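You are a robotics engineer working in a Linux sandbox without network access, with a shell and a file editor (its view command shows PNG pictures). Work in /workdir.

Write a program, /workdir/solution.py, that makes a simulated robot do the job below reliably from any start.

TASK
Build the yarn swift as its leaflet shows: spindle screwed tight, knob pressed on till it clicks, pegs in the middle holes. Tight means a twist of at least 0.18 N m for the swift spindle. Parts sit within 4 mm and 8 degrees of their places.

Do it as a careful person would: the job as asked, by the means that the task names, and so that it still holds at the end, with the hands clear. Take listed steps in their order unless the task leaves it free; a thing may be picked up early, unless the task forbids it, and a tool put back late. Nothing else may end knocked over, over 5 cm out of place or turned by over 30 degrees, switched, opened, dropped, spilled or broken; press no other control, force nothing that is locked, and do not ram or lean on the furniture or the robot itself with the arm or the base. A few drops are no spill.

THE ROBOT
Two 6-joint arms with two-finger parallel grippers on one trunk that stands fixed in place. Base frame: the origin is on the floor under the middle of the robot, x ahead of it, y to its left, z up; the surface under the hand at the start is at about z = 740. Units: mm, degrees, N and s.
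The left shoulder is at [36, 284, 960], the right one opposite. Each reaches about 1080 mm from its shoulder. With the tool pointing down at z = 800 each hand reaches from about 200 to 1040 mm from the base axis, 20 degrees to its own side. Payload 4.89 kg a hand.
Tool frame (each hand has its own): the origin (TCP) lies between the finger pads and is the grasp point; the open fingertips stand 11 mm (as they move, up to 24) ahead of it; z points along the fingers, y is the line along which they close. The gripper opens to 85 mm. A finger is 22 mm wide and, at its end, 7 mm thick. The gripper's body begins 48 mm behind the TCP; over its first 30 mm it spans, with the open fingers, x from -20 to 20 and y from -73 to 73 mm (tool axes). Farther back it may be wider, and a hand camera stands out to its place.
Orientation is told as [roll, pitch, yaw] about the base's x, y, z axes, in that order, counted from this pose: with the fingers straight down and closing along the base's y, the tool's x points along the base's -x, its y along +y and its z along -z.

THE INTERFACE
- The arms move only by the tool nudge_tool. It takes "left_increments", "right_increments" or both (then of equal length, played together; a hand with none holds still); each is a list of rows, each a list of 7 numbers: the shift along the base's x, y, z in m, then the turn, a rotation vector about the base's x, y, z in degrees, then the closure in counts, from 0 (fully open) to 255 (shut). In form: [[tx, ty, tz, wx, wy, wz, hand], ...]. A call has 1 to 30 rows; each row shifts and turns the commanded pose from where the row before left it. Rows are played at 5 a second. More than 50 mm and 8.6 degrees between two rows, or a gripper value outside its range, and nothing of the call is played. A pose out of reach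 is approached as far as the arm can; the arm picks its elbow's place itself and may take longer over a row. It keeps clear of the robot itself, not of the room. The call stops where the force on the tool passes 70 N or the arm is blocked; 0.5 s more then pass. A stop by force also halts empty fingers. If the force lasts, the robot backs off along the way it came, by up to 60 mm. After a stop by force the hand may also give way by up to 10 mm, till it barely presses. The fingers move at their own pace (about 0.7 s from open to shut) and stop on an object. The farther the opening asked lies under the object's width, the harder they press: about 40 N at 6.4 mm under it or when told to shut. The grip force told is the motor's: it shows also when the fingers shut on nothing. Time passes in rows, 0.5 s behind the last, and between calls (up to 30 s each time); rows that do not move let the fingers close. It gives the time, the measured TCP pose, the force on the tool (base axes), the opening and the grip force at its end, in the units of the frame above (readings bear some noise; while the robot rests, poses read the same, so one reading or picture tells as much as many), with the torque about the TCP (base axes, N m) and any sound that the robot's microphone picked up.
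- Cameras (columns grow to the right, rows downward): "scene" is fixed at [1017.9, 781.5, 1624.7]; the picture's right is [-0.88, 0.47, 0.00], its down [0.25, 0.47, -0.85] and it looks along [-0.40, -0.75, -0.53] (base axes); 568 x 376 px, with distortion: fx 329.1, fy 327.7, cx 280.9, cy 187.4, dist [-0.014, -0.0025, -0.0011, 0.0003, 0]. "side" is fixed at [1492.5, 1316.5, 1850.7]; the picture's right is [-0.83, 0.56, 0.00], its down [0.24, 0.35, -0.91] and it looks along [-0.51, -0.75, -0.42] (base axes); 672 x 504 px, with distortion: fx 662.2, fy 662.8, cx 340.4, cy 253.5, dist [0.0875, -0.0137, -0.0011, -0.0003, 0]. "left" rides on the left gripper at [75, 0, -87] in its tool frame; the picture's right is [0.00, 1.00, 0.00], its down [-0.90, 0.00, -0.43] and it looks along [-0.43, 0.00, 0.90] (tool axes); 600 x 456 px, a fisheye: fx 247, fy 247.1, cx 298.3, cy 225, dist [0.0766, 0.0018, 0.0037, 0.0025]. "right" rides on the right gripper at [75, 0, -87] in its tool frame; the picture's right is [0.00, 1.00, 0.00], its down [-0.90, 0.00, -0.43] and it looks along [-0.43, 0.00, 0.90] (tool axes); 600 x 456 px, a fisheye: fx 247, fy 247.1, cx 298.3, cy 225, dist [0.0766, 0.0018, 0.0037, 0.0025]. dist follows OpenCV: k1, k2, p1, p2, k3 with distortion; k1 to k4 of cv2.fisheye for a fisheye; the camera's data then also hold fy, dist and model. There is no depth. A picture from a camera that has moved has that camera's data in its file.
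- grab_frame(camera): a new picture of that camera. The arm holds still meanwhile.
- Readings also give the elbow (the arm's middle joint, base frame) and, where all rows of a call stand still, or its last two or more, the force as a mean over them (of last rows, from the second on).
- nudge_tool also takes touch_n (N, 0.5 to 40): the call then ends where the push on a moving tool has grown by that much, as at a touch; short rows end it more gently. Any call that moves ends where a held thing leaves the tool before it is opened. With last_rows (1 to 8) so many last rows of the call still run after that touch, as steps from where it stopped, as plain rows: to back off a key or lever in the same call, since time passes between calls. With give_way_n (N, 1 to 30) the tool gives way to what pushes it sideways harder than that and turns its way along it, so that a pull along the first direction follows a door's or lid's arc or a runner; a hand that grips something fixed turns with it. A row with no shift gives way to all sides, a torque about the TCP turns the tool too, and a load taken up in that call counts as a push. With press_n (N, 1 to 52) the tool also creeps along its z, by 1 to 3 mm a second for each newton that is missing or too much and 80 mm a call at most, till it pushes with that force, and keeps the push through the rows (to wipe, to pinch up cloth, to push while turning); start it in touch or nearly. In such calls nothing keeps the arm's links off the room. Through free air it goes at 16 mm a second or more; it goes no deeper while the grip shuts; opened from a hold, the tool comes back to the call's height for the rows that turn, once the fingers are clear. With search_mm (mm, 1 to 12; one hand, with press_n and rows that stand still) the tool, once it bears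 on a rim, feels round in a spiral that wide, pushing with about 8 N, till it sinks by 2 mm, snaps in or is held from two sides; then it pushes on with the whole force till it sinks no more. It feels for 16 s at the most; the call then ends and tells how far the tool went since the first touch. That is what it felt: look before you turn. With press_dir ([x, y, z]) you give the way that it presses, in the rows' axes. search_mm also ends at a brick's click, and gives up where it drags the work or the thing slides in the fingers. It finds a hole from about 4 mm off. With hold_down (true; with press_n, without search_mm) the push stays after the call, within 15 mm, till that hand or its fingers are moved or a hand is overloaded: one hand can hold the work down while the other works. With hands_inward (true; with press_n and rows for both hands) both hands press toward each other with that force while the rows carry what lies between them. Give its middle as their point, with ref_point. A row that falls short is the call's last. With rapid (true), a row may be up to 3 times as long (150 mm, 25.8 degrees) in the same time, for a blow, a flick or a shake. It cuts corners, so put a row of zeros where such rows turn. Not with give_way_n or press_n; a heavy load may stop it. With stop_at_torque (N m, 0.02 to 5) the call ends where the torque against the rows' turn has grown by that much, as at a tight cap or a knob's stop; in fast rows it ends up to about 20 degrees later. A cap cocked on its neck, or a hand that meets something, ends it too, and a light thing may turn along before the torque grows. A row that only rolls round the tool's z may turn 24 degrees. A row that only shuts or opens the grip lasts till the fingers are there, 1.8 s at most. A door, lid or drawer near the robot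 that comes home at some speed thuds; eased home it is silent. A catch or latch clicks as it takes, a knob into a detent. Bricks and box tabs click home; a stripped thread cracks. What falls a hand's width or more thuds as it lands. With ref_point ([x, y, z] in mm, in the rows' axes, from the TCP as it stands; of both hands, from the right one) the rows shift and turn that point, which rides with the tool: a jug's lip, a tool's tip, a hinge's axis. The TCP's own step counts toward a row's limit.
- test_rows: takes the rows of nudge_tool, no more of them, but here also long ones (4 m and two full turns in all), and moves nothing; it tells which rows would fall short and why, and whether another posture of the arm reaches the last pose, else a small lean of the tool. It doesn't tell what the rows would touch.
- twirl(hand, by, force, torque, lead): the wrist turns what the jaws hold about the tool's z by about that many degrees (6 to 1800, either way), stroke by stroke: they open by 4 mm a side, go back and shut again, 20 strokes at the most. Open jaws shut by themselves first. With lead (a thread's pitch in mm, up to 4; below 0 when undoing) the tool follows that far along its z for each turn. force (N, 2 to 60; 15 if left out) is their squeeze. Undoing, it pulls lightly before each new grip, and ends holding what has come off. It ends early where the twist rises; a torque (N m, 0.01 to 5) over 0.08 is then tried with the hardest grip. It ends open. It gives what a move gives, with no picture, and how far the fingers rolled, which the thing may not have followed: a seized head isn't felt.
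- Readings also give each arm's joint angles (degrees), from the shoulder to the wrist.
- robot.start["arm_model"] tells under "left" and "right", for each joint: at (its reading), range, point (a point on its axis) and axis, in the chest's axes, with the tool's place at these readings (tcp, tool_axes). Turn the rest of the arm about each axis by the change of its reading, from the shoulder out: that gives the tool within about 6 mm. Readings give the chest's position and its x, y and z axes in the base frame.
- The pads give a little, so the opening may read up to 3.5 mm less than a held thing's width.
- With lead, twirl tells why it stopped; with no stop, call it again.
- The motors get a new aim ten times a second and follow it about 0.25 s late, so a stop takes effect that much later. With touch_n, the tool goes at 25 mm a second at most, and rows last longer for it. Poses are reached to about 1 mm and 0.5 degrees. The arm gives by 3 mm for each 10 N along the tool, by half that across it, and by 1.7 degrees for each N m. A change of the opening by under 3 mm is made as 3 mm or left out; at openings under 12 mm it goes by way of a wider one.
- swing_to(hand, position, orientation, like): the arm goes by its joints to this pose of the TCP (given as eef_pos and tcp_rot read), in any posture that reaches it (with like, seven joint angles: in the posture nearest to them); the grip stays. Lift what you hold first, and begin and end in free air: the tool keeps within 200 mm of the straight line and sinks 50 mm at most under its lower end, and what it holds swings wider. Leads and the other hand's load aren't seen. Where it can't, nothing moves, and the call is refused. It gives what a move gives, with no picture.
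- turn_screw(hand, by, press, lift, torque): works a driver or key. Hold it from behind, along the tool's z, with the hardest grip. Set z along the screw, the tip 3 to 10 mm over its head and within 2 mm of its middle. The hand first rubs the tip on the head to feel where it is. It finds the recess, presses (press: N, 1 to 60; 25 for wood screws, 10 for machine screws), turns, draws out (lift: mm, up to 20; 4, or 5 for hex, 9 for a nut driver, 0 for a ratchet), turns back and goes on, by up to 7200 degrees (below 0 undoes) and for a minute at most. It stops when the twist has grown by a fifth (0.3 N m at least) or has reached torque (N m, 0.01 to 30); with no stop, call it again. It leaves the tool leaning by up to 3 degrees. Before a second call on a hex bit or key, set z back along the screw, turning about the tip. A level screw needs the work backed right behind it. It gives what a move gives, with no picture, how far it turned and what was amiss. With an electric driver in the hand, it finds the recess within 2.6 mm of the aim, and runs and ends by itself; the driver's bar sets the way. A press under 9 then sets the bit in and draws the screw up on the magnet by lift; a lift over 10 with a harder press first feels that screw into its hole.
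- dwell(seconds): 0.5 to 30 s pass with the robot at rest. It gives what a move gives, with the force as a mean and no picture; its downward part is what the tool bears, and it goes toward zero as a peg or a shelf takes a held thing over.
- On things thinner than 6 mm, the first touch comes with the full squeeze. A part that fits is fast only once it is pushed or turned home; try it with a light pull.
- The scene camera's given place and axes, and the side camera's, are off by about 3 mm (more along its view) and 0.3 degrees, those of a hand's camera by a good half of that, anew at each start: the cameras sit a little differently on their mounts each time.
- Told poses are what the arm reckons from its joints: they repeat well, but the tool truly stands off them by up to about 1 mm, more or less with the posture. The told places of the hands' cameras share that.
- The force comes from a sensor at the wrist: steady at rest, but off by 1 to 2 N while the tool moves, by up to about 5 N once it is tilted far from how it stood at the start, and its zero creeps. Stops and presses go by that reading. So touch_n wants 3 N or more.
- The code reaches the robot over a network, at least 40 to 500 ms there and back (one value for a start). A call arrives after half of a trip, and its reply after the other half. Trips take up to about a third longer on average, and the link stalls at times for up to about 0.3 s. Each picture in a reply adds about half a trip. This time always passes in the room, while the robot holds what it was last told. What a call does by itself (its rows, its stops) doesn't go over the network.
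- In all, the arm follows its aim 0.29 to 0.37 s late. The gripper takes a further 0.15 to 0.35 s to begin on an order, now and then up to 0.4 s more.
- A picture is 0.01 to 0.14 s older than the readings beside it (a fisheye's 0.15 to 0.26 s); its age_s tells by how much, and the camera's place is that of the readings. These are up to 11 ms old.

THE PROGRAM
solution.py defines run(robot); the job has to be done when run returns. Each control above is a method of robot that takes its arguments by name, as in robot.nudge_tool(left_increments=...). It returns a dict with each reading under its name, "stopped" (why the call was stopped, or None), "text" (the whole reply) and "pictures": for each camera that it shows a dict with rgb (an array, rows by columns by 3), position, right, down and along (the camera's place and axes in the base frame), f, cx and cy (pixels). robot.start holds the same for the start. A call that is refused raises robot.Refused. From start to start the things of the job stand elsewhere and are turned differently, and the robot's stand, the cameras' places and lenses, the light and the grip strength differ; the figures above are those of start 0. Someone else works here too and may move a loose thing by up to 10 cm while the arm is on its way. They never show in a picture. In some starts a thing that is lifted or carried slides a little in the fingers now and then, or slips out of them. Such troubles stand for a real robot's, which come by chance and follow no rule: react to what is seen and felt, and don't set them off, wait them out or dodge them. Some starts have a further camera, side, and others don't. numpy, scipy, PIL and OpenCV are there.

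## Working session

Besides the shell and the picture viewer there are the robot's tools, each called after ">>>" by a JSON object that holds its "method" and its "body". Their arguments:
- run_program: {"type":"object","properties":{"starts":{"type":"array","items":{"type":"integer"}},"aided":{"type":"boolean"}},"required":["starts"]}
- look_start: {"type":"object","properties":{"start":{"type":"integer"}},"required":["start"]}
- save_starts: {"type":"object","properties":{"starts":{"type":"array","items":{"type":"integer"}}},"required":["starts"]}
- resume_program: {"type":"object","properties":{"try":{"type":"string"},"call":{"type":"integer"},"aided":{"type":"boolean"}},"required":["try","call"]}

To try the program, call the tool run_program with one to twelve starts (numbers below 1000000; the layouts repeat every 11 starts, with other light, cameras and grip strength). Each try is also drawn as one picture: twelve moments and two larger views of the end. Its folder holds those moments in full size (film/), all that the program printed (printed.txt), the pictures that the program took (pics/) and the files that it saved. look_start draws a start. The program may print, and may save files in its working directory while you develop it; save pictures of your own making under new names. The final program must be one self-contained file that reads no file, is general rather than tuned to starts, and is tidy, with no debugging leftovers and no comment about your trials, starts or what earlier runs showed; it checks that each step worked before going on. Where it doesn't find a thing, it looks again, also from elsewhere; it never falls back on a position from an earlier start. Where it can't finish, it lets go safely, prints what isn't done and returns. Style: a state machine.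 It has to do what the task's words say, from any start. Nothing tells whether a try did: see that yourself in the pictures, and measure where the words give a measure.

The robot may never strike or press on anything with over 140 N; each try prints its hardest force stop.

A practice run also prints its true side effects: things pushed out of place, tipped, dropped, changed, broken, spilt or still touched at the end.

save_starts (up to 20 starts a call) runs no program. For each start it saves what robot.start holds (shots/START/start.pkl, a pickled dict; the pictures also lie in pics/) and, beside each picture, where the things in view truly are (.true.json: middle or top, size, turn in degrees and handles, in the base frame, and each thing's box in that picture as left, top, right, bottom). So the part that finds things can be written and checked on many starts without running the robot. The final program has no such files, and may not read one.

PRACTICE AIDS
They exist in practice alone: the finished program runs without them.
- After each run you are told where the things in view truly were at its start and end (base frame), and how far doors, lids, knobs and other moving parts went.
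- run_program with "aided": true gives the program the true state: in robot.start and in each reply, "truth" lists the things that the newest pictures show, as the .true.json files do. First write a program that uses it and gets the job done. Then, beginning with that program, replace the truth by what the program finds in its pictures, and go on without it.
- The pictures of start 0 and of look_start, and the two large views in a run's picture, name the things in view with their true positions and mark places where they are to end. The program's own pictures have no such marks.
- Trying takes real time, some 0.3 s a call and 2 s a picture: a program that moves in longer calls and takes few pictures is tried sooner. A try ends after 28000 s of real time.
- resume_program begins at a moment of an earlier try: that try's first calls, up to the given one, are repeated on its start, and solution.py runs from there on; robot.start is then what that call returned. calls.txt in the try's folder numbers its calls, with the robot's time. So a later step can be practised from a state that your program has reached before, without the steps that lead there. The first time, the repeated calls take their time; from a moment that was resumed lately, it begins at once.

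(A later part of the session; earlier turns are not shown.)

```bash
cd /workdir && cat src/p4.py
```

```text
# ---------------------------------------------------------------- planning

# A part at `source` is held by the tool at `pose`, where it is `width` wide; the jaws open `spare` wider for that.
Grip = collections.namedtuple('Grip', 'cost source pose width spare', defaults=(0,))
# If the `target` is the part's place in the swift, `step` is true, and it sits there on a `point` of a `host`.
Move = collections.namedtuple('Move', 'grip target step host point', defaults=(False, None, None))
HOVER = 35.0
LET_GO = 11.0


def grip_at(cost, source, point, R, width, depth):
    """The grip with given tool axes whose fingertips reach some depth past a point, or as far as the table allows."""
    tip = fingertip(width)
    pose = Pose(point - (tip - depth) * R[:, 2], R)
    return Grip(cost, source, pose.raised(max(0, TABLE + 1.9 - pose.out(pads(width, tip).corners)[:, 2].min())), width)


def bar_grips(bar, for_fitting):
    """Ways to hold a bar. One that lies on a wrong face is taken high up, so that it can be tipped over."""
    kind, pose, usual = bar.kind, bar.pose, bar.as_usual > 0.7
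    level = max((pose.R @ turn([roll, 0, 0]) for roll in (0, 90, 180, 270)), key=lambda R: R[2, 2])
    length, half_width, half_height = np.abs(level.T @ pose.R) @ kind.shape.half
    offsets = [(40, 0)] * usual if for_fitting else [(40, 0), (80, 4), (length - 17, 8)]
    for (offset, cost), end, away, lean in itertools.product(offsets, (0, 180), (0, 180), (0, 15, 30, 42, -15, -30)):
        yield grip_at(cost + abs(lean) / 4 + away / 20, pose, pose.p + offset * level @ towards(end),
                      level @ about_z(end) @ tool(away, (-lean, 0)), 2 * half_width, kind.depth if usual else 8 - half_height)


def round_grips(part, for_fitting):
    """Ways to hold a round part. Those for fitting let it be pressed into place; else it may be taken by its ends."""
    kind = part.kind
    poses = [part.pose] + ([part.pose @ Pose(R=FLIPPED)] if kind in (WASHER, ROLLER) else [])
    for pose in (p for p in poses if len(poses) == 1 or tilt(p.R[:, 2]) < 110):
        slant, way = tilt(pose.R[:, 2]), heading(-pose.R[:, 2])
        if slant < 20 or slant > 160:
            tools = [(abs(lean) / 2, tool(yaw, lean * towards(yaw)))
                     for yaw, lean in itertools.product(range(0, 360, 15), (0, 20, -20, 42, -42))]
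        else:
            leans = [(slant - 35, 0), (slant - 45, 4), (slant - 28, 4)] if for_fitting else [(0, 0), (25, 6), (-25, 6)]
            tools = [(cost, tool(way + flip, lean * towards(way))) for lean, cost in leans for flip in (0, 180) if lean < 65]
        for cost, R in tools:
            yield grip_at(cost, pose, pose.out([0, 0, kind.hold]), R, kind.width, kind.depth)
    if not for_fitting and 75 < tilt(part.pose.R[:, 2]) < 105:
        way, (bottom, top) = heading(part.pose.R[:, 2]) + 90, kind.shape.profile[[0, -1], 1]
        for lean, flip in itertools.product((0, 25, -25, 42, -42), (0, 180)):
            yield grip_at(10 + abs(lean) / 4, part.pose, part.pose.out([0, 0, (bottom + top) / 2]),
                          tool(way + flip, lean * towards(way)), top - bottom, 8)


def lays(part):
    """Axes with which a part may be put down, and how far above the table. A bar on a wrong face is let fall tilted."""
    kind, R = part.kind, part.pose.R
    if not kind.round:
        roll = 90 * round(heading([R[2, 2], R[2, 1]]) / 90)
        tips, drop = ([0], 0) if part.as_usual > 0.7 else ([50, -50], 4) if part.as_usual > -0.7 else ([65, -65], 21)
        turns = [about_z(part.pose.yaw + a) @ turn([roll + tip, 0, 0]) for a in range(-90, 90, 10) for tip in tips]
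        return [axes for axes in turns if Thing(kind, Pose(R=axes)).as_usual > part.as_usual - 0.01], drop
    if tilt(R[:, 2]) < 20 or (tilt(R[:, 2]) > 160 and kind is not KNOB):
        return [stood_up(R) if tilt(R[:, 2]) < 20 else FLIPPED], 0
    level = about_z(heading(R[:, 2])) @ turn([0, 90 - tilt(R[:, 2]), 0]) @ about_z(-heading(R[:, 2])) @ R
    return [about_z(a) @ level for a in range(-180, 180, 30)], 0


def misfit(thing, place):
    """How far a thing is from a place, where 1 stands for 4 mm or 8 degrees."""
    turning = turn_of(thing.pose.R @ place.R.T)
    if thing.kind.round:
        turning = turning - place.R[:, 2] * (turning @ place.R[:, 2])
    return max(norm(thing.pose.p - place.p) / 4, norm(turning) / 8)


def spokes(site, length, angles):
    """Points along lines that run out from a site at some angles."""
    return np.concatenate([site.p + np.arange(length, -1, -8)[:, None] * towards(site.yaw + a) for a in angles])


def feet_lines(site, angles=(0, 90, 180, 270)):
    return spokes(site, 112, angles)


def arm_lines(site):
    return spokes(site, 130, (45, 135, 225, 315))


def berth(kind):
    """How far a loose part must keep from the middle lines of the swift's feet and of its arms."""
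    return 26 if kind.round else 21, 35 if kind in (KNOB, ROLLER, PEG) else 0


class Scene:
    """What is known of the table: the loose parts, the things that stay put, and the swift as far as it is built."""

    def __init__(self):
        self.loose, self.fixtures, self.built = [], [], []
        self.clutter, self.inland, self.site = np.zeros((0, 3)), None, None
        self.tried_grips = []

    @property
    def things(self):
        return self.fixtures + self.built + self.loose

    @property
    def to_do(self):
        kinds = list(STEPS)
        for thing in self.built:
            kinds.remove(thing.kind)
        return kinds

    @property
    def skew(self):
        """How far the arms are turned from midway between the feet."""
        return wrap(self.fitted(LOWER_ARM).pose.yaw - self.site.yaw - 45, 90)

    def without(self, *left_out):
        return [thing for thing in self.things if thing not in left_out]

    def space(self, *left_out):
        return Space(self.without(*left_out), self.clutter)

    def fitted(self, kind):
        return next((thing for thing in self.built if thing.kind is kind), None)

    def in_block(self, thing):
        return thing.kind is PEG and tilt(thing.pose.R[:, 2]) < 20 and thing.pose.p[2] > TABLE + 20

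    def roller_on(self, peg):
        return [t for t in self.built if (peg.kind, t.kind) == (PEG, ROLLER) and norm(t.pose.p - peg.pose.p) < 40]

    def neighbour(self, part):
        """The nearest loose part, if it is near enough to keep the fingers from this one."""
        gaps = {t: t.distance(part.skin).min() for t in self.loose if t is not part and not self.in_block(t)}
        return min((t for t in gaps if gaps[t] < 45), key=gaps.get, default=None)

    def detect(self, views):
        """Find all things afresh. Gives the kinds of the parts that were not found."""
        top = Map(views).table_top()
        if top.sum() < 10000:
            return self.to_do
        before, bars, again = self.fixtures, [t for t in self.loose if not t.kind.round], self.inland is not None
        self.inland, self.loose = Map.spacing(Map.XY[~top]) - Map.spacing(Map.XY[top]), []
        self.fixtures = search(Map(views, top), [LEAFLET], []) or [t for t in before if t.kind is LEAFLET]
        plan, tall_clutter = Map(views, top, self.fixtures), not self.fixtures
        if self.built and not self.locate_swift(views):
            self.search_swift(plan)
        self.notice_unseated(views, [t for t in self.built if t.kind in (PEG, ROLLER) and not self.roller_on(t)])
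        self.notice_seated(views)
        missing = self.to_do

        def keep(found):
            self.loose += found
            for thing in found:
                missing.remove(thing.kind)

        keep(pick_out(views, bars, missing, self.things))
        keep(search(plan, [kind for kind in missing if not kind.round], self.things, TABLE, again))
        self.fixtures += search(plan, [BLOCK], self.things) or [t for t in before if t.kind is BLOCK]
        for block in [t for t in self.fixtures if t.kind is BLOCK and PEG in missing]:
            keep(pick_out(views, [Thing(PEG, block.pose @ hole) for hole in BLOCK_HOLES], missing, self.things))
        for level in (0, 22, 40, 60):
            keep(search(plan, missing, self.things, TABLE + level, again and level > 0))
        self.clutter = Map(views, top, self.things).clutter(280 if tall_clutter else 70)
        return missing

    def refit(self, views, thing, weights=None, reaches=COARSE):
        """Fit a thing to the views, if they bear it out. Gives the evidence."""
        before, others = thing.pose, self.without(thing)
        afloat = thing.skin[:, 2].min() - (HOLE_FLOOR if self.in_block(thing) else TABLE)
        if weights is None and abs(afloat) < 4:
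            thing.pose = before.raised(-afloat)
        fit(views, [(thing, resting(thing) if weights is None else weights)], others, reaches)
        evidence = Evidence(views, thing, others)
        if not evidence.good:
            thing.pose = before
        return evidence

    def review(self, view):
        """Bring the things near the camera up to date. One that has left its place is a setback."""
        for thing in self.loose + self.fixtures:
            distance = norm(thing.pose.p - view.camera.p)
            if thing.kind is not LEAFLET and distance < 450:
                evidence = Evidence([view], thing, self.things)
                if evidence.shown > 0.6 and distance < 330 and self.refit([view], thing).good:
                    continue
                if evidence.shown > 0.4 and evidence.bare > 0.4:
                    raise Setback(f'the {thing.kind.name} is no longer where it was')

    def locate_swift(self, views):
        """Fit the standing and then the spinning half of the swift to the views. Tells if they bear out the last."""
        for spinning in sorted({thing.kind in SPINNING for thing in self.built}):
            members = [t for t in self.built if (t.kind in SPINNING) == spinning]
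            first, z = members[0].pose, SEATS[LOWER_ARM if spinning else UPPER_FOOT].z
            group, others, tries = Group(members, first), self.without(*members), []
            level = Pose([*first.p[:2], z], about_z(first.yaw))
            rocking = 1 if spinning else 0.01
            for spin in sorted(range(-42, 43, 6), key=abs):
                half = Thing(SWIFT, level.spun(spin), group)
                fit(views, [(half, spread((4, 4, 0.2), (rocking, rocking, 4)))], others)
                tries.append((Evidence(views, half, others), half.pose))
                if tries[-1][0].good and tries[-1][0].edges > 0.55:
                    break
            evidence, pose = max(tries, key=lambda pair: (pair[0].good, pair[0].edges))
            for thing in members if evidence.good else ():
                thing.pose = pose @ first.inv() @ thing.pose
        self.site = Pose([*self.built[0].pose.p[:2], TABLE], about_z(self.built[0].pose.yaw))
        return evidence.good

    def seated(self, views, part, host, point):
        """Tell whether the views show a part in a seat. If so, the part is put there."""
        before, part.pose = part.pose, self.seat(part.kind, host, point, part.pose.R)
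        seat, play = part.pose, 0.01 if part.kind in (LOWER_FOOT, UPPER_FOOT) else 1
        evidence = self.refit(views, part, spread((2, 2, 0.3 * play), (play, play, 2)))
        if not evidence.good or evidence.colour < 0.35 or misfit(part, seat) > 0.8:
            part.pose = before
        return part.pose is not before

    def notice_seated(self, views):
        """Count in the part that is due if it has found its seat after all."""
        for kind in self.to_do[:1] if self.built else ():
            for (host, point), yaw in itertools.product(self.free_seats(kind), (45, 135)):
                part = Thing(kind, self.site.spun(yaw))
                if self.seated(views, part, host, point):
                    self.built.append(part)
                    return

    def notice_unseated(self, views, parts):
        """Count out those of some fitted parts that the views do not show in their seats. Gives them."""
        gone = []
        for part in parts:
            host, point = min(self.seats(part.kind), key=lambda seat: norm(seat[0].pose.out(seat[1]) - part.pose.p))
            if not self.seated(views, part, host, point):
                gone += [part] + self.roller_on(part)
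        self.built = [thing for thing in self.built if thing not in gone]
        return gone

    def search_swift(self, plan):
        """Look for the swift where it is no longer in its place."""
        places = [thing.pose for thing in self.built]
        for pose in plan.candidates(LOWER_FOOT, UPRIGHT, TABLE, self.fixtures, 4) + [places[0]]:
            for thing, place in zip(self.built, places):
                thing.pose = pose @ places[0].inv() @ place
            if self.locate_swift(plan.views):
                return

    def choose_site(self):
        """Pick the place and turn for the swift that has room, is in reach, and has the fewest parts in its way."""
        centres = Map.XY[::4, ::4].reshape(-1, 2)
        foot = next(t for t in self.loose if t.kind is LOWER_FOOT)
        centres = np.r_[[foot.pose.p[:2]], centres]
        centres = centres[(norm(centres - SHOULDER[:2]) < 830) & (self.inland[Map.cells(centres)] > 70)]
        standing = Map.spacing(self.clutter, *[t.skin for t in self.fixtures])
        tall = Map.spacing(self.clutter, *[t.skin for t in self.things if t.kind is LEAFLET or self.in_block(t)])
        parts = [(t, Map.spacing(t.skin)) for t in self.loose if t.kind is not LOWER_FOOT and not self.in_block(t)]
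        best = []
        for spin in range(-90, 90, 5):
            site = Pose(R=about_z(foot.pose.yaw + spin))
            lower, feet, arms = (Map.cells(centres[:, None] + X[:, :2])
                                 for X in (feet_lines(site, (0, 180)), feet_lines(site), arm_lines(site)))
            margin = np.min([standing[feet].min(1) - 17, tall[arms].min(1) - 18, self.inland[feet].min(1) - 6], 0)
            effort = 0.02 * norm(centres - foot.pose.p[:2]) + 0.01 * abs(spin)
            cost = effort + 4 * (effort > 0) + np.maximum(0, 200 - self.inland[Map.cells(centres)]) / 10
            for thing, spacing in parts:
                from_feet, from_arms = berth(thing.kind)
                room = spacing[lower if thing.kind is UPPER_FOOT else feet].min(1) - from_feet
                if thing.kind.round:
                    room = np.minimum(room, spacing[arms].min(1) - from_arms if from_arms else room)
                    cost += np.where(room < 4, 14, np.maximum(0, 14 - room) / 2)
                else:
                    margin = np.minimum(margin, room + 4)
            far = norm(centres[:, None] + spokes(site, 90, (45, 135, 225, 315))[:, :2] - SHOULDER[:2]).max(1)
            cost += np.maximum(0, 24 - margin) ** 2 / 8 + np.maximum(0, far - 850) ** 2 / 80 + 1000 * (margin < 4)
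            best += [(cost[i], Pose([*centres[i], TABLE], site.R)) for i in np.argsort(cost)[:1]]
        cost, self.site = min(best, key=lambda pair: pair[0], default=(1000, None))
        if cost >= 1000:
            raise Setback('there is no room to build the swift')

    def in_the_way(self, thing):
        if self.in_block(thing) or thing.kind is LOWER_FOOT:
            return False
        if thing.skin[:, 2].max() > TABLE + 62:
            return True
        spacing, (from_feet, from_arms) = Map.spacing(thing.skin), berth(thing.kind)
        feet = feet_lines(self.site, (0, 180)) if thing.kind is UPPER_FOOT else feet_lines(self.site)
        return (self.fitted(UPPER_FOOT) is None and spacing[Map.cells(feet)].min() < from_feet - 2
                or self.fitted(UPPER_ARM) is None and spacing[Map.cells(arm_lines(self.site))].min() < from_arms)

    def seat(self, kind, host, point, R):
        """The pose of a part on its host, with its axes as near to R as the seat allows."""
        if host is None:
            p, yaw, period = self.site.p + kind.shape.half[2] * UP, self.site.yaw, 180
        else:
            p = vec(*host.pose.out(point)[:2], SEATS[kind].z)
            yaw, period = (self.site.yaw + 45, 90) if kind is LOWER_ARM else (host.pose.yaw + 90, 180)
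        if kind.round:
            return Pose(p, stood_up(R))
        return Pose(p, about_z(heading(R[:, 0]) + wrap(yaw - heading(R[:, 0]), period)) @ kind.rests[0])

    def seats(self, kind):
        """The hosts and their points on which a kind of part can sit."""
        if kind not in SEATS:
            return [(None, None)]
        return [(host, point) for host in self.built if host.kind in SEATS[kind].hosts for point in SEATS[kind].points]

    def free_seats(self, kind):
        taken = [thing.pose.p for thing in self.built if thing.kind is kind]
        return [(host, point) for host, point in self.seats(kind)
                if all(norm((p - host.pose.out(point))[:2]) > 20 for p in taken)]

    def usable_grips(self, part, space, for_fitting, roll):
        """The grips that have room, cheapest first."""
        usable = []
        for grip in (round_grips if part.kind.round else bar_grips)(part, for_fitting):
            posture = Posture(grip.pose)
            for spare, cost in ((16, 0), (8, 6)) if posture.spare > 4 else ():
                room = space.access(grip.pose, grip.width, spare, HOVER)
                if room > 0:
                    cost += grip.cost + 1.5 * (Space.PLENTY - room) + max(0, 25 - posture.spare) / 3
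                    cost += abs(posture.roll - roll) / 90 + abs(posture.roll) / 60
                    cost += 8 * sum(apart(grip.pose, pose) < 30 for pose in self.tried_grips)
                    usable.append(grip._replace(cost=cost, spare=spare))
                    break
        return sorted(usable, key=lambda grip: grip.cost)

    def plan_fitting(self, part, space, roll):
        """The best move that takes a part straight to a seat, or None."""
        kind, least, best = part.kind, math.inf, None
        rise = (SEATS[kind].lead if kind in SEATS else 0) + 14
        seats = [(host, point, self.space(part, host) if kind in (SPINDLE, WASHER) else space)
                 for host, point in self.free_seats(kind)]
        for grip in self.usable_grips(part, space, True, roll)[:12]:
            if grip.cost >= least or (kind.round and tilt(grip.source.R[:, 2]) > 135):
                continue
            grip_roll = Posture(grip.pose).roll
            for (host, point, around), spin in itertools.product(seats, range(0, 360, 15 if kind.round else 90)):
                target = self.seat(kind, host, point, about_z(spin) @ grip.source.R)
                there = target @ grip.source.inv() @ grip.pose
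                posture = Posture(there)
                cost = grip.cost + abs(posture.roll - grip_roll) / 60 + max(0, 40 - posture.spare) / 4
                if cost < least:
                    room = around.access(there, grip.width, LET_GO, rise)
                    cost += (Space.PLENTY - room) / 2
                    if room > 0 and cost < least:
                        least, best = cost, Move(grip, target, True, host, point)
        return best

    def spots(self, part):
        """Free places on the table for a part, best first."""
        kind, R, (turns, drop) = part.kind, part.pose.R, lays(part)
        spacing = Map.spacing(self.clutter, *[t.skin for t in self.without(part)])
        from_feet, from_arms = berth(kind)
        spacing = np.minimum(spacing, Map.spacing(feet_lines(self.site)) - from_feet + 8)
        spacing = np.minimum(spacing, Map.spacing(arm_lines(self.site)) - from_arms + 8) if from_arms else spacing
        centres = Map.XY[::6, ::6].reshape(-1, 2)
        centres = centres[(norm(centres - SHOULDER[:2]) < 960) & (self.inland[Map.cells(centres)] > 45)]
        spots = []
        for axes in turns:
            skin = kind.shape.skin @ axes.T
            cells = Map.cells(centres[:, None] + skin[::5, :2])
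            room = spacing[cells].min(1)
            cost = norm(centres - part.pose.p[:2]) / 15 + norm(turn_of(axes @ R.T)) / 20 + np.maximum(0, 34 - room) / 1.5
            cost += np.maximum(0, norm(centres - SHOULDER[:2]) - 860) / 6 + np.maximum(0, 40 - self.inland[cells].min(1)) / 8
            spots += [(cost[i], (*centres[i], TABLE + drop - skin[:, 2].min()), axes) for i in np.flatnonzero(room > 13)]
        return [Pose(p, axes) for _, p, axes in sorted(spots, key=lambda spot: spot[0])[:400]]

    def plan_shift(self, part, space, roll, limit=None):
        """The best move that puts a part on a free spot, or None.

        With a limit, there must be a grip for fitting it from that spot which costs less.
        """
        kind, options = part.kind, self.usable_grips(part, space, False, roll)
        for spot in self.spots(part) if options else ():
            if limit and not any(grip.cost < limit for grip in self.usable_grips(Thing(kind, spot), space, True, roll)):
                continue
            spins = sorted(range(-180, 180, 30), key=abs) if tilt(spot.R[:, 2]) < 20 and kind.round else [0]
            for grip, spin in itertools.product(options[:40], spins):
                shift = spot.spun(spin) @ part.pose.inv()
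                if space.access((shift @ grip.pose).raised(0.5), grip.width, LET_GO, HOVER) > 3:
                    return Move(grip, shift @ grip.source)
        return None

    def plan_drag(self, bar, space):
        """Where the shut fingers can press on a far bar's nearer end and draw it in: (tool pose, shift), or None."""
        ends = [bar.pose.out([side * (bar.shape.half[0] - 14), 0, 0]) for side in (-1, 1)]
        point = min(ends, key=lambda p: norm(p - SHOULDER)) + bar.shape.half[2] * UP
        corners, way = pads(0, fingertip(0)).corners, outward(point)
        free = Map.spacing(self.clutter, *[t.skin for t in self.without(bar)])
        pull = max([0] + [d for d in range(15, 76, 10) if free[Map.cells(point - np.arange(d + 1)[:, None] * way)].min() > 24])
        for lean, twist in itertools.product((20, 30, 40, 47), (0, 160, -160)) if pull else ():
            R = tool(heading(way) + twist, lean * way)
            tips = corners @ R.T
            pose = Pose(point - tips[tips[:, 2] < tips[:, 2].min() + 3].mean(0), R)
            if all(space.access(pose.moved(-d * way), 0, 0, 20) > 0 for d in (0, pull / 2, pull)):
                return pose, -pull * way
        return None

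    def viewpoint(self, point, distance, yaw):
        """A tool pose from which the camera sees a point from above, turned as near to a yaw as there is room for."""
        space, screens = self.space(), [t for t in self.fixtures if t.kind is LEAFLET]
        for back, lean, twist in itertools.product((0, 50, 100), (0, 15, 30, 45), (0, 45, -45, 90, -90, 135, -135, 180)):
            R = tool(yaw + twist, lean * outward(point))
            eye = point - (distance + back) * R @ vec(-0.25, 0, 0.97)
            pose = Pose(eye - R @ CAMERA, R)
            hidden = any(t.shape.hides(t.pose.into([point]), t.pose.into(eye), 25)[0] for t in screens)
            if pose.p[2] > TABLE + 135 and not hidden and Posture(pose).spare > 12 and space.room(pose, OPEN) > 10:
                return pose
        raise Setback('there is no place to look from')
```

```bash
cd /workdir && cat src/p5.py
```

```text
# ---------------------------------------------------------------- the job

PARKED = vec(450, -620, 1200)
SURVEY = [(440, 130, 0), (440, -130, 0), (680, -100, 0), (860, -70, 25), (900, 130, 20), (700, 130, 0)]  # x, y, lean
SURVEY_HEIGHT, TRAVEL_HEIGHT = TABLE + 320, TABLE + 160
TIGHT = 0.18  # N m
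PATIENCE = 14  # setbacks and side moves that one step may take


class Job:
    """The state machine. Each state is a method that gives the next state, or raises a Setback."""

    def __init__(self, robot):
        self.robot, self.hand, self.scene = robot, Hand(robot, 'left'), Scene()
        self.views, self.twists, self.focus = [], [], None
        self.part = self.move = self.held = self.pull = None
        self.calibrated = self.checked = False
        self.surveys = self.progress = self.efforts = self.tries = self.screwed = self.presses = 0

    def run(self):
        state = self.park
        while state is not None:
            try:
                state = state()
            except Setback as setback:
                print(f'Setback: {setback}.')
                self.efforts += 1
                state = self.recover if self.efforts < PATIENCE + 3 else None
        self.report()

    def report(self):
        undone = [f'the {kind.name} is not fitted' for kind in dict.fromkeys(self.scene.to_do)]
        undone += ['the spindle is not tight'] * (not self.tight) + ['the knob has not clicked'] * (not self.clicked)
        undone += ['the finished swift has not passed its check'] * (not undone and not self.checked)
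        print(f'Not done: {"; ".join(undone)}.' if undone else 'The yarn swift is built.')

    # ---- helpers

    @property
    def tight(self):
        """The twist is read three times in a row. Where the jaws keep slipping, a smaller margin has to do."""
        best = max((np.mean(self.twists[i - 3:i]) for i in range(3, len(self.twists) + 1)), default=0)
        return best > TIGHT * (1.8 if len(self.twists) < 30 else 1.3)

    @property
    def clicked(self):
        return self.presses > 0 and any('snap' in sound or 'click' in sound for sound in self.hand.sounds)

    @property
    def holding(self):
        return self.held is not None and self.hand.holds(self.move.grip.width)

    @property
    def lead(self):
        """How far the held part slides down into its place."""
        kind = self.part.kind
        sinks = kind in SEATS and (self.move.step or (kind.round and self.move.target.p[2] > TABLE + 24))
        return SEATS[kind].lead if sinks else 0

    def travel(self, goal):
        hand = self.hand
        if self.held is None:
            hand.go(*self.scene.space().route(hand.aim, goal, hand.gap, None, TRAVEL_HEIGHT))
        else:
            hand.go(*self.scene.space(self.part).route(hand.aim, goal, hand.gap, Thing(self.part.kind, self.held)), step=15)

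    def look_from(self, pose):
        self.travel(pose)
        if self.hand.closure:
            self.hand.open_to(OPEN)
        return self.hand.look()

    def look_at(self, point, distance, yaw):
        return self.look_from(self.scene.viewpoint(point, distance, yaw))

    def find_swift(self, *views):
        if self.scene.built and not self.scene.locate_swift(views):
            raise Setback('the swift is not seen where it stood')

    def find_part(self, view):
        if not self.scene.refit([view], self.part).good:
            raise Setback(f'the {self.part.kind.name} is not seen where it lay')

    def find_held(self, view):
        """Measure how the part sits in the jaws. It can only have slid between the pads or swung about them."""
        part, tool_pose = self.part, self.hand.pose
        part.pose = expected = tool_pose @ self.held

        def slide(pose):
            return 2 * norm(pose.p - expected.p) + 4 * norm(turn_of(pose.R @ expected.R.T))

        evidence = self.scene.refit([view], part, spread((1, 0.5, 0.15), (0.3, 0.3, 0.5), tool_pose.R), FINE)
        if not evidence.good or evidence.edges < 0.55 or norm(part.pose.p - expected.p) > 0.8:
            tries = [(evidence, part.pose)]
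            for sunk, swung in itertools.product((0, 4, 8), (0, 5, -5, 12, -12)):
                part.pose = (tool_pose @ Pose(R=turn([0, swung, 0])) @ self.held).raised(-sunk)
                tries.append((self.scene.refit([view], part, spread((4, 0.5, 4), (0.5, 6, 1), tool_pose.R)), part.pose))
            evidence, part.pose = max(tries, key=lambda pair: (pair[0].good, pair[0].votes - slide(pair[1])))
        if not evidence.good:
            part.pose = expected
            raise Setback(f'the {part.kind.name} is not seen in the jaws')
        self.held = tool_pose.inv() @ part.pose

    def take_hold(self, kind, pose, width):
        """From above a tool pose, go down to it and shut the jaws."""
        hand = self.hand
        hand.settle(pose.raised(HOVER - 8))
        blocked = hand.feel_down(pose.p[2], touch=6) and hand.pose.p[2] > pose.p[2] + 1.5
        if not blocked:
            hand.settle(pose)
            hand.open_to(0)
        if not hand.holds(width):
            raise Setback(f'the hand {"met something on its way to" if blocked else "did not get hold of"} the {kind.name}')

    def let_go(self, rise):
        """Open and rise. If one finger is under the part, draw it out first."""
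        hand, self.held = self.hand, None
        hand.open_to(hand.gap + LET_GO)
        clear = hand.aim.moved(-20 * hand.aim.R[:, 2] * (abs(hand.aim.R[2, 1]) > 0.6))
        hand.go(clear, clear.raised(rise), step=15)

    # ---- states: finding things

    def park(self):
        other = Hand(self.robot, 'right')
        for hand in (other, self.hand):
            hand.go(hand.aim.raised(max(0, TABLE + 380 - hand.aim.p[2])))
        other.go(Pose(PARKED, other.aim.R))
        return self.survey

    def survey(self):
        yaw = (0, -60, 60)[self.surveys % 3]
        self.surveys += 1
        self.views = [self.look_from(Pose((x, y, SURVEY_HEIGHT), tool(yaw, (lean, 0)))) for x, y, lean in SURVEY]
        return self.look_closer if self.scene.detect(self.views) else self.calibrate

    def look_closer(self):
        """Parts are missing: look from two more sides at the last place of work and at what covers the table."""
        scene = self.scene
        if scene.inland is None:
            raise Setback('the table is not seen')
        places = scene.clutter[(scene.clutter[:, 2] < TABLE + 20) & (norm(scene.clutter - SHOULDER) < 1100)]
        places = places if self.focus is None else np.r_[[self.focus], places]
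        for _ in range(3):
            if len(places):
                place = places[norm(places - (places[0] if self.focus is not None else SHOULDER)).argmin()]
                self.views += [self.look_at(place, 280, yaw) for yaw in (-100, 80)]
                places = places[norm(places - place) > 150]
        scene.detect(self.views)
        return self.calibrate

    def calibrate(self):
        """Learn how the camera sits on the hand, from views of the same things with the hand turned."""
        scene, hand = self.scene, self.hand
        bars = [thing for thing in scene.loose if not thing.kind.round]
        if self.calibrated or not bars:
            return self.choose
        bar = min(bars, key=lambda thing: norm(thing.pose.p - SHOULDER))
        views = [self.look_at(bar.pose.p, 220, yaw) for yaw in (0, 110, -110)]
        near = [t for t in scene.things if t.kind is not LEAFLET and norm(t.pose.p - bar.pose.p) < 200]
        fit(views, [(thing, resting(thing)) for thing in near], scene.without(*near), mount=spread((2, 2, 2), (0.3,) * 3))
        if not all(Evidence([view], bar, scene.things).good for view in views):
            raise Setback(f'the views of the {bar.kind.name} do not agree')
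        hand.mount, self.calibrated = views[0].told.inv() @ views[0].camera, True
        for view in self.views:
            view.camera = view.told @ hand.mount
        for thing in scene.without(*near):
            scene.refit(self.views, thing)
        return self.choose

    # ---- states: moving one part

    def choose(self):
        """Decide what comes next: finishing the last step, clearing the site, or the next part of the leaflet."""
        scene = self.scene
        if len(scene.built) > self.progress:
            self.progress, self.efforts, scene.tried_grips = len(scene.built), 0, []
        if self.efforts >= PATIENCE:
            return self.leave
        if scene.fitted(SPINDLE) and not self.tight:
            return self.screw
        if scene.fitted(KNOB) and not self.clicked and self.presses < 3:
            return self.press_knob
        if not scene.to_do:
            return self.inspect
        kind = scene.to_do[0]
        parts = [thing for thing in scene.loose if thing.kind is kind]
        if not parts:
            raise Setback(f'the {kind.name} is not to be seen')
        if not scene.built:
            scene.choose_site()
        blocking = [thing for thing in scene.loose if thing.kind is not kind and scene.in_the_way(thing)]
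        self.part = min(blocking or parts, key=lambda thing: norm(thing.pose.p - scene.site.p))
        if self.part.kind is LOWER_FOOT and misfit(self.part, scene.seat(kind, None, None, self.part.pose.R)) < 0.3:
            return self.count_in
        return self.examine

    def examine(self):
        self.focus = self.part.pose.p
        view = self.look_at(self.focus, 220 if self.part.kind.round else 270, yaw_and_lean(self.hand.aim.R)[0])
        self.scene.review(view)
        self.find_part(view)
        return self.plan

    def plan(self):
        """Take the part to its seat if it is due and can be gripped for that; else get it to a better place first."""
        scene, part = self.scene, self.part
        space, roll, due = scene.space(part), Posture(self.hand.aim).roll, part.kind is scene.to_do[0]
        self.move = (due and scene.plan_fitting(part, space, roll)
                     or scene.plan_shift(part, space, roll, 10) or scene.plan_shift(part, space, roll, 40))
        self.pull = None if self.move or part.kind.round else scene.plan_drag(part, space)
        if not self.move and not self.pull:
            self.move = scene.plan_shift(part, space, roll)
        if self.move:
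            part.pose, self.tries = self.move.grip.source, 0
            self.efforts += not self.move.step
            return self.pick
        if self.pull:
            return self.drag
        self.efforts += 1
        self.part = scene.neighbour(part)
        if self.part is None or self.efforts >= PATIENCE:
            raise Setback(f'there is no way to take the {part.kind.name}')
        return self.examine

    def drag(self):
        """Draw a bar that lies out of reach nearer, with the shut fingers pressed on its end."""
        hand, (pose, shift) = self.hand, self.pull
        self.efforts += 1
        hand.open_to(0)
        self.travel(pose.raised(20))
        self.find_part(hand.look())
        if not hand.feel_down(pose.p[2] - 5, touch=3, step=3):
            raise Setback(f'the fingers did not meet the {self.part.kind.name}')
        hand.press(7)
        hand.press(7, path(hand.aim, hand.aim.moved(shift), 6))
        hand.go(hand.aim.raised(25), step=10)
        self.scene.loose.remove(self.part)
        return self.survey

    def pick(self):
        hand, scene, part, grip = self.hand, self.scene, self.part, self.move.grip
        scene.tried_grips.append(grip.pose)
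        hand.open_to(grip.width + grip.spare)
        self.travel(grip.pose.raised(HOVER))
        view = hand.look()
        scene.review(view)
        self.find_part(view)
        if misfit(part, grip.source) > 1.5:
            self.efforts += 1
            return self.plan
        self.take_hold(part.kind, part.pose @ grip.source.inv() @ grip.pose, grip.width)
        scene.refit([hand.look()], part)
        self.move, self.held = self.move._replace(grip=grip._replace(source=part.pose)), hand.pose.inv() @ part.pose
        return self.carry

    def carry(self):
        self.travel((self.move.target @ self.held.inv()).raised(self.lead + 12))
        return self.align

    def align(self):
        """Over the target, measure the held part and its seat in one picture."""
        hand, scene, part, move = self.hand, self.scene, self.part, self.move
        if not self.holding:
            raise Setback(f'the {part.kind.name} has slipped out')
        view, self.focus = hand.look(), move.target.p
        self.find_held(view)
        if move.host is not None:
            self.find_swift(view)
            evidence = scene.refit([view], move.host, spread((0.5, 0.5, 0.1), (0.3, 0.3, 0.3)), FINE)
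            if move.host.kind is PEG and evidence.edges < 0.12:
                raise Setback('the peg is not seen under the roller')
            self.move = move._replace(target=scene.seat(part.kind, move.host, move.point, part.pose.R))
        goal = self.move.target @ self.held.inv()
        if norm(turn_of(goal.R @ hand.aim.R.T)) > 3 or norm(goal.raised(self.lead + 12).p - hand.aim.p) > 6:
            self.tries += 1
            if self.tries > 4:
                raise Setback(f'the {part.kind.name} does not keep still')
            hand.go(goal.raised(self.lead + 12), step=10)
            return self.align
        return self.lower

    def lower(self):
        """Let the part down by touch; if it stops on a rim, feel round for the way in."""
        hand, part = self.hand, self.part
        goal = self.move.target @ self.held.inv()
        hand.settle(goal.raised(self.lead + 5))
        hand.feel_down(goal.p[2] - 2)
        for _ in range(2 if self.lead else 0):
            if self.holding and hand.pose.p[2] > goal.p[2] + 3:
                hand.feel_down(goal.p[2] - 2, touch=6, step=3)
            if self.holding and hand.pose.p[2] > goal.p[2] + 3:
                hand.press(10, search_mm=3.5)
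        if not self.holding:
            raise Setback(f'the {part.kind.name} has slipped out')
        if hand.pose.p[2] < goal.p[2] + 3:
            return self.release
        self.tries += 2
        if self.tries > 4:
            raise Setback(f'the {part.kind.name} does not go into its place')
        hand.go(hand.aim.raised(goal.p[2] + self.lead + 12 - hand.aim.p[2]), step=10)
        return self.align

    def release(self):
        """Let go, and see that the part stays where it was put."""
        hand, scene, part, move = self.hand, self.scene, self.part, self.move
        part.pose = move.target
        self.let_go(45)
        if not part.kind.round and part.as_usual < 0.9:
            scene.loose.remove(part)
            return self.survey
        view = hand.look()
        if not move.step:
            self.find_part(view)
            return self.choose
        self.find_swift(view)
        if not scene.seated([view], part, move.host, move.point):
            raise Setback(f'the {part.kind.name} is not seen in its place')
        return self.count_in

    def count_in(self):
        self.scene.loose.remove(self.part)
        self.scene.built.append(self.part)
        return self.choose

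    # ---- states: making fast

    def screw(self):
        """Turn the spindle in, stroke by stroke. Pressing down keeps the feet from turning along."""
        hand, scene, spindle = self.hand, self.scene, self.scene.fitted(SPINDLE)
        self.focus, space = spindle.pose.p, scene.space(spindle, scene.fitted(LOWER_FOOT), scene.fitted(UPPER_FOOT))

        def grip(roll):
            hub = max(SCREWED_HOME + 1.5, SEATS[SPINDLE].z - self.screwed / 300)
            pose = Pose([*spindle.pose.p[:2], hub + 19], tool(0))
            return pose.spun(roll - Posture(pose).swing)

        free = itertools.groupby(range(160, -161, -8), lambda roll: space.room(grip(roll), SPINDLE.width, LET_GO) > 0)
        rolls = max((list(group) for is_free, group in free if is_free), key=len, default=[])
        if len(rolls) < 6:
            raise Setback('there is no room to turn the spindle')
        hand.open_to(SPINDLE.width + LET_GO + 5)
        self.travel(grip(rolls[0]).raised(HOVER + 10))
        self.find_swift(hand.look())
        self.take_hold(SPINDLE, grip(rolls[0]), SPINDLE.width)
        while not self.stroke(rolls[-1]):
            if self.screwed > 3000:
                self.screwed = 1100
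                raise Setback('the spindle does not get tight')
            hand.open_to(SPINDLE.width + LET_GO)
            hand.play([grip(roll) for roll in rolls[::-2] + rolls[:1]])
            hand.settle(grip(rolls[0]))
            hand.open_to(0)
            if not hand.holds(SPINDLE.width):
                raise Setback('the hand did not get hold of the spindle')
        spindle.pose = Pose([*spindle.pose.p[:2], SCREWED_HOME], stood_up(spindle.pose.R))
        self.let_go(50)
        self.find_swift(hand.look())
        return self.choose

    def stroke(self, last_roll):
        """Turn the held spindle clockwise until the wrist's roll is used up: fast at first, in small steps at last.

        Tells whether it got tight.
        """
        hand, resisted = self.hand, False
        hand.press(6)
        zero = hand.read('moment')[2]
        while not self.tight:
            roll = Posture(hand.aim).roll
            if roll - last_roll < 4:
                return False
            step, rows = (1.5, 2) if resisted else (23 if self.screwed < 1100 else 5, 30)
            angles = np.linspace(0, roll - last_roll, 1 + math.ceil((roll - last_roll) / step))[1:rows + 1]
            stopped = hand.press(6, [hand.aim.spun(-angle) for angle in angles], stop_at_torque=1 if resisted else 0.12)
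            self.screwed += roll - Posture(hand.aim).roll
            twist = hand.read('moment')[2] - zero
            if resisted:
                self.twists.append(twist)
            resisted = bool(stopped) or twist > 0.08
        return True

    def press_knob(self):
        """Press on the knob with the shut fingers, harder and harder, until it clicks."""
        hand, scene, knob = self.hand, self.scene, self.scene.fitted(KNOB)
        self.focus, space = knob.pose.p, scene.space(knob)
        height = (KNOB.shape.profile[-1, 1] + fingertip(0)) * UP
        turns = [tool(yaw_and_lean(hand.aim.R)[0] + twist) for twist in sorted(range(-180, 180, 30), key=abs)]
        R = next((R for R in turns if space.access(Pose(knob.pose.p + height, R), 0, 0, 20) > 0), None)
        if R is None:
            raise Setback('there is no room to press the knob')
        if hand.aim.p[2] < knob.pose.p[2] + height[2] + 10:
            hand.go(hand.aim.raised(30))
        hand.open_to(0)
        self.travel(Pose(knob.pose.p + height, R).raised(20))
        self.find_swift(hand.look())
        hand.settle(Pose(knob.pose.p + height, R).raised(6))
        hand.sounds, self.presses = [], self.presses + 1
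        hand.feel_down(hand.aim.p[2] - 10, step=2)
        for force in (20, 27, 34, 40, 46, 52, 52):
            if not self.clicked:
                hand.press(force)
        hand.go(hand.aim.raised(40), step=10)
        return self.choose

    # ---- states: ending

    def inspect(self):
        """Look the swift over from three sides. A peg or roller that is out of place counts as loose again."""
        scene = self.scene
        self.focus = scene.site.p + 70 * UP
        views = [self.look_at(self.focus, 280, yaw) for yaw in (-110, 0, 110)]
        self.find_swift(*views)
        for part in scene.notice_unseated(views, [thing for thing in scene.built if thing.kind in (PEG, ROLLER)]):
            raise Setback(f'a {part.kind.name} is not seen in its place')
        if abs(scene.skew) > 3 and self.efforts < PATIENCE:
            return self.square
        self.checked = True
        return self.leave

    def square(self):
        """Turn the arms by a roller until they stand midway between the feet, as the leaflet shows them."""
        hand, scene = self.hand, self.scene
        self.efforts += 1
        arc = np.linspace(0, -scene.skew, 3 + int(abs(scene.skew)))
        space = scene.space(*[thing for thing in scene.built if thing.kind in SPINNING])
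        options = [grip for roller in scene.built if roller.kind is ROLLER
                   for grip in scene.usable_grips(roller, scene.space(roller), True, 0)[:3]
                   if space.access(grip.pose.spun(arc[-1], scene.site.p), grip.width, LET_GO, HOVER) > 0]
        if not options:
            raise Setback('there is no room to turn the arms')
        grip = min(options, key=lambda option: option.cost)
        hand.open_to(grip.width + grip.spare)
        self.travel(grip.pose.raised(HOVER))
        self.take_hold(ROLLER, grip.pose, grip.width)
        hand.play([grip.pose.spun(angle, scene.site.p) for angle in arc])
        for thing in scene.built:
            thing.pose = thing.pose.spun(arc[-1] * (thing.kind in SPINNING), scene.site.p)
        self.let_go(45)
        return self.inspect

    def recover(self):
        """Get the hand free: put back what it holds, or else set it down where it is."""
        hand, part = self.hand, self.part
        if self.holding:
            if self.move.target is not self.move.grip.source:
                self.move, self.tries = Move(self.move.grip, self.move.grip.source), 0
                return self.carry
            hand.feel_down(hand.aim.p[2] - (hand.pose @ self.held).out(part.shape.skin)[:, 2].min() + TABLE - 3)
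        if self.held is not None:
            self.focus = vec(*(hand.pose @ self.held).p[:2], TABLE)
        if hand.closure == 255 and hand.gap > 5:
            self.let_go(0)
        self.held, self.scene.loose = None, [thing for thing in self.scene.loose if thing is not part]
        return self.survey if self.efforts < PATIENCE else self.leave

    def leave(self):
        self.travel(Pose((*SURVEY[0][:2], SURVEY_HEIGHT), tool(0)))


def run(robot):
    Job(robot).run()
```

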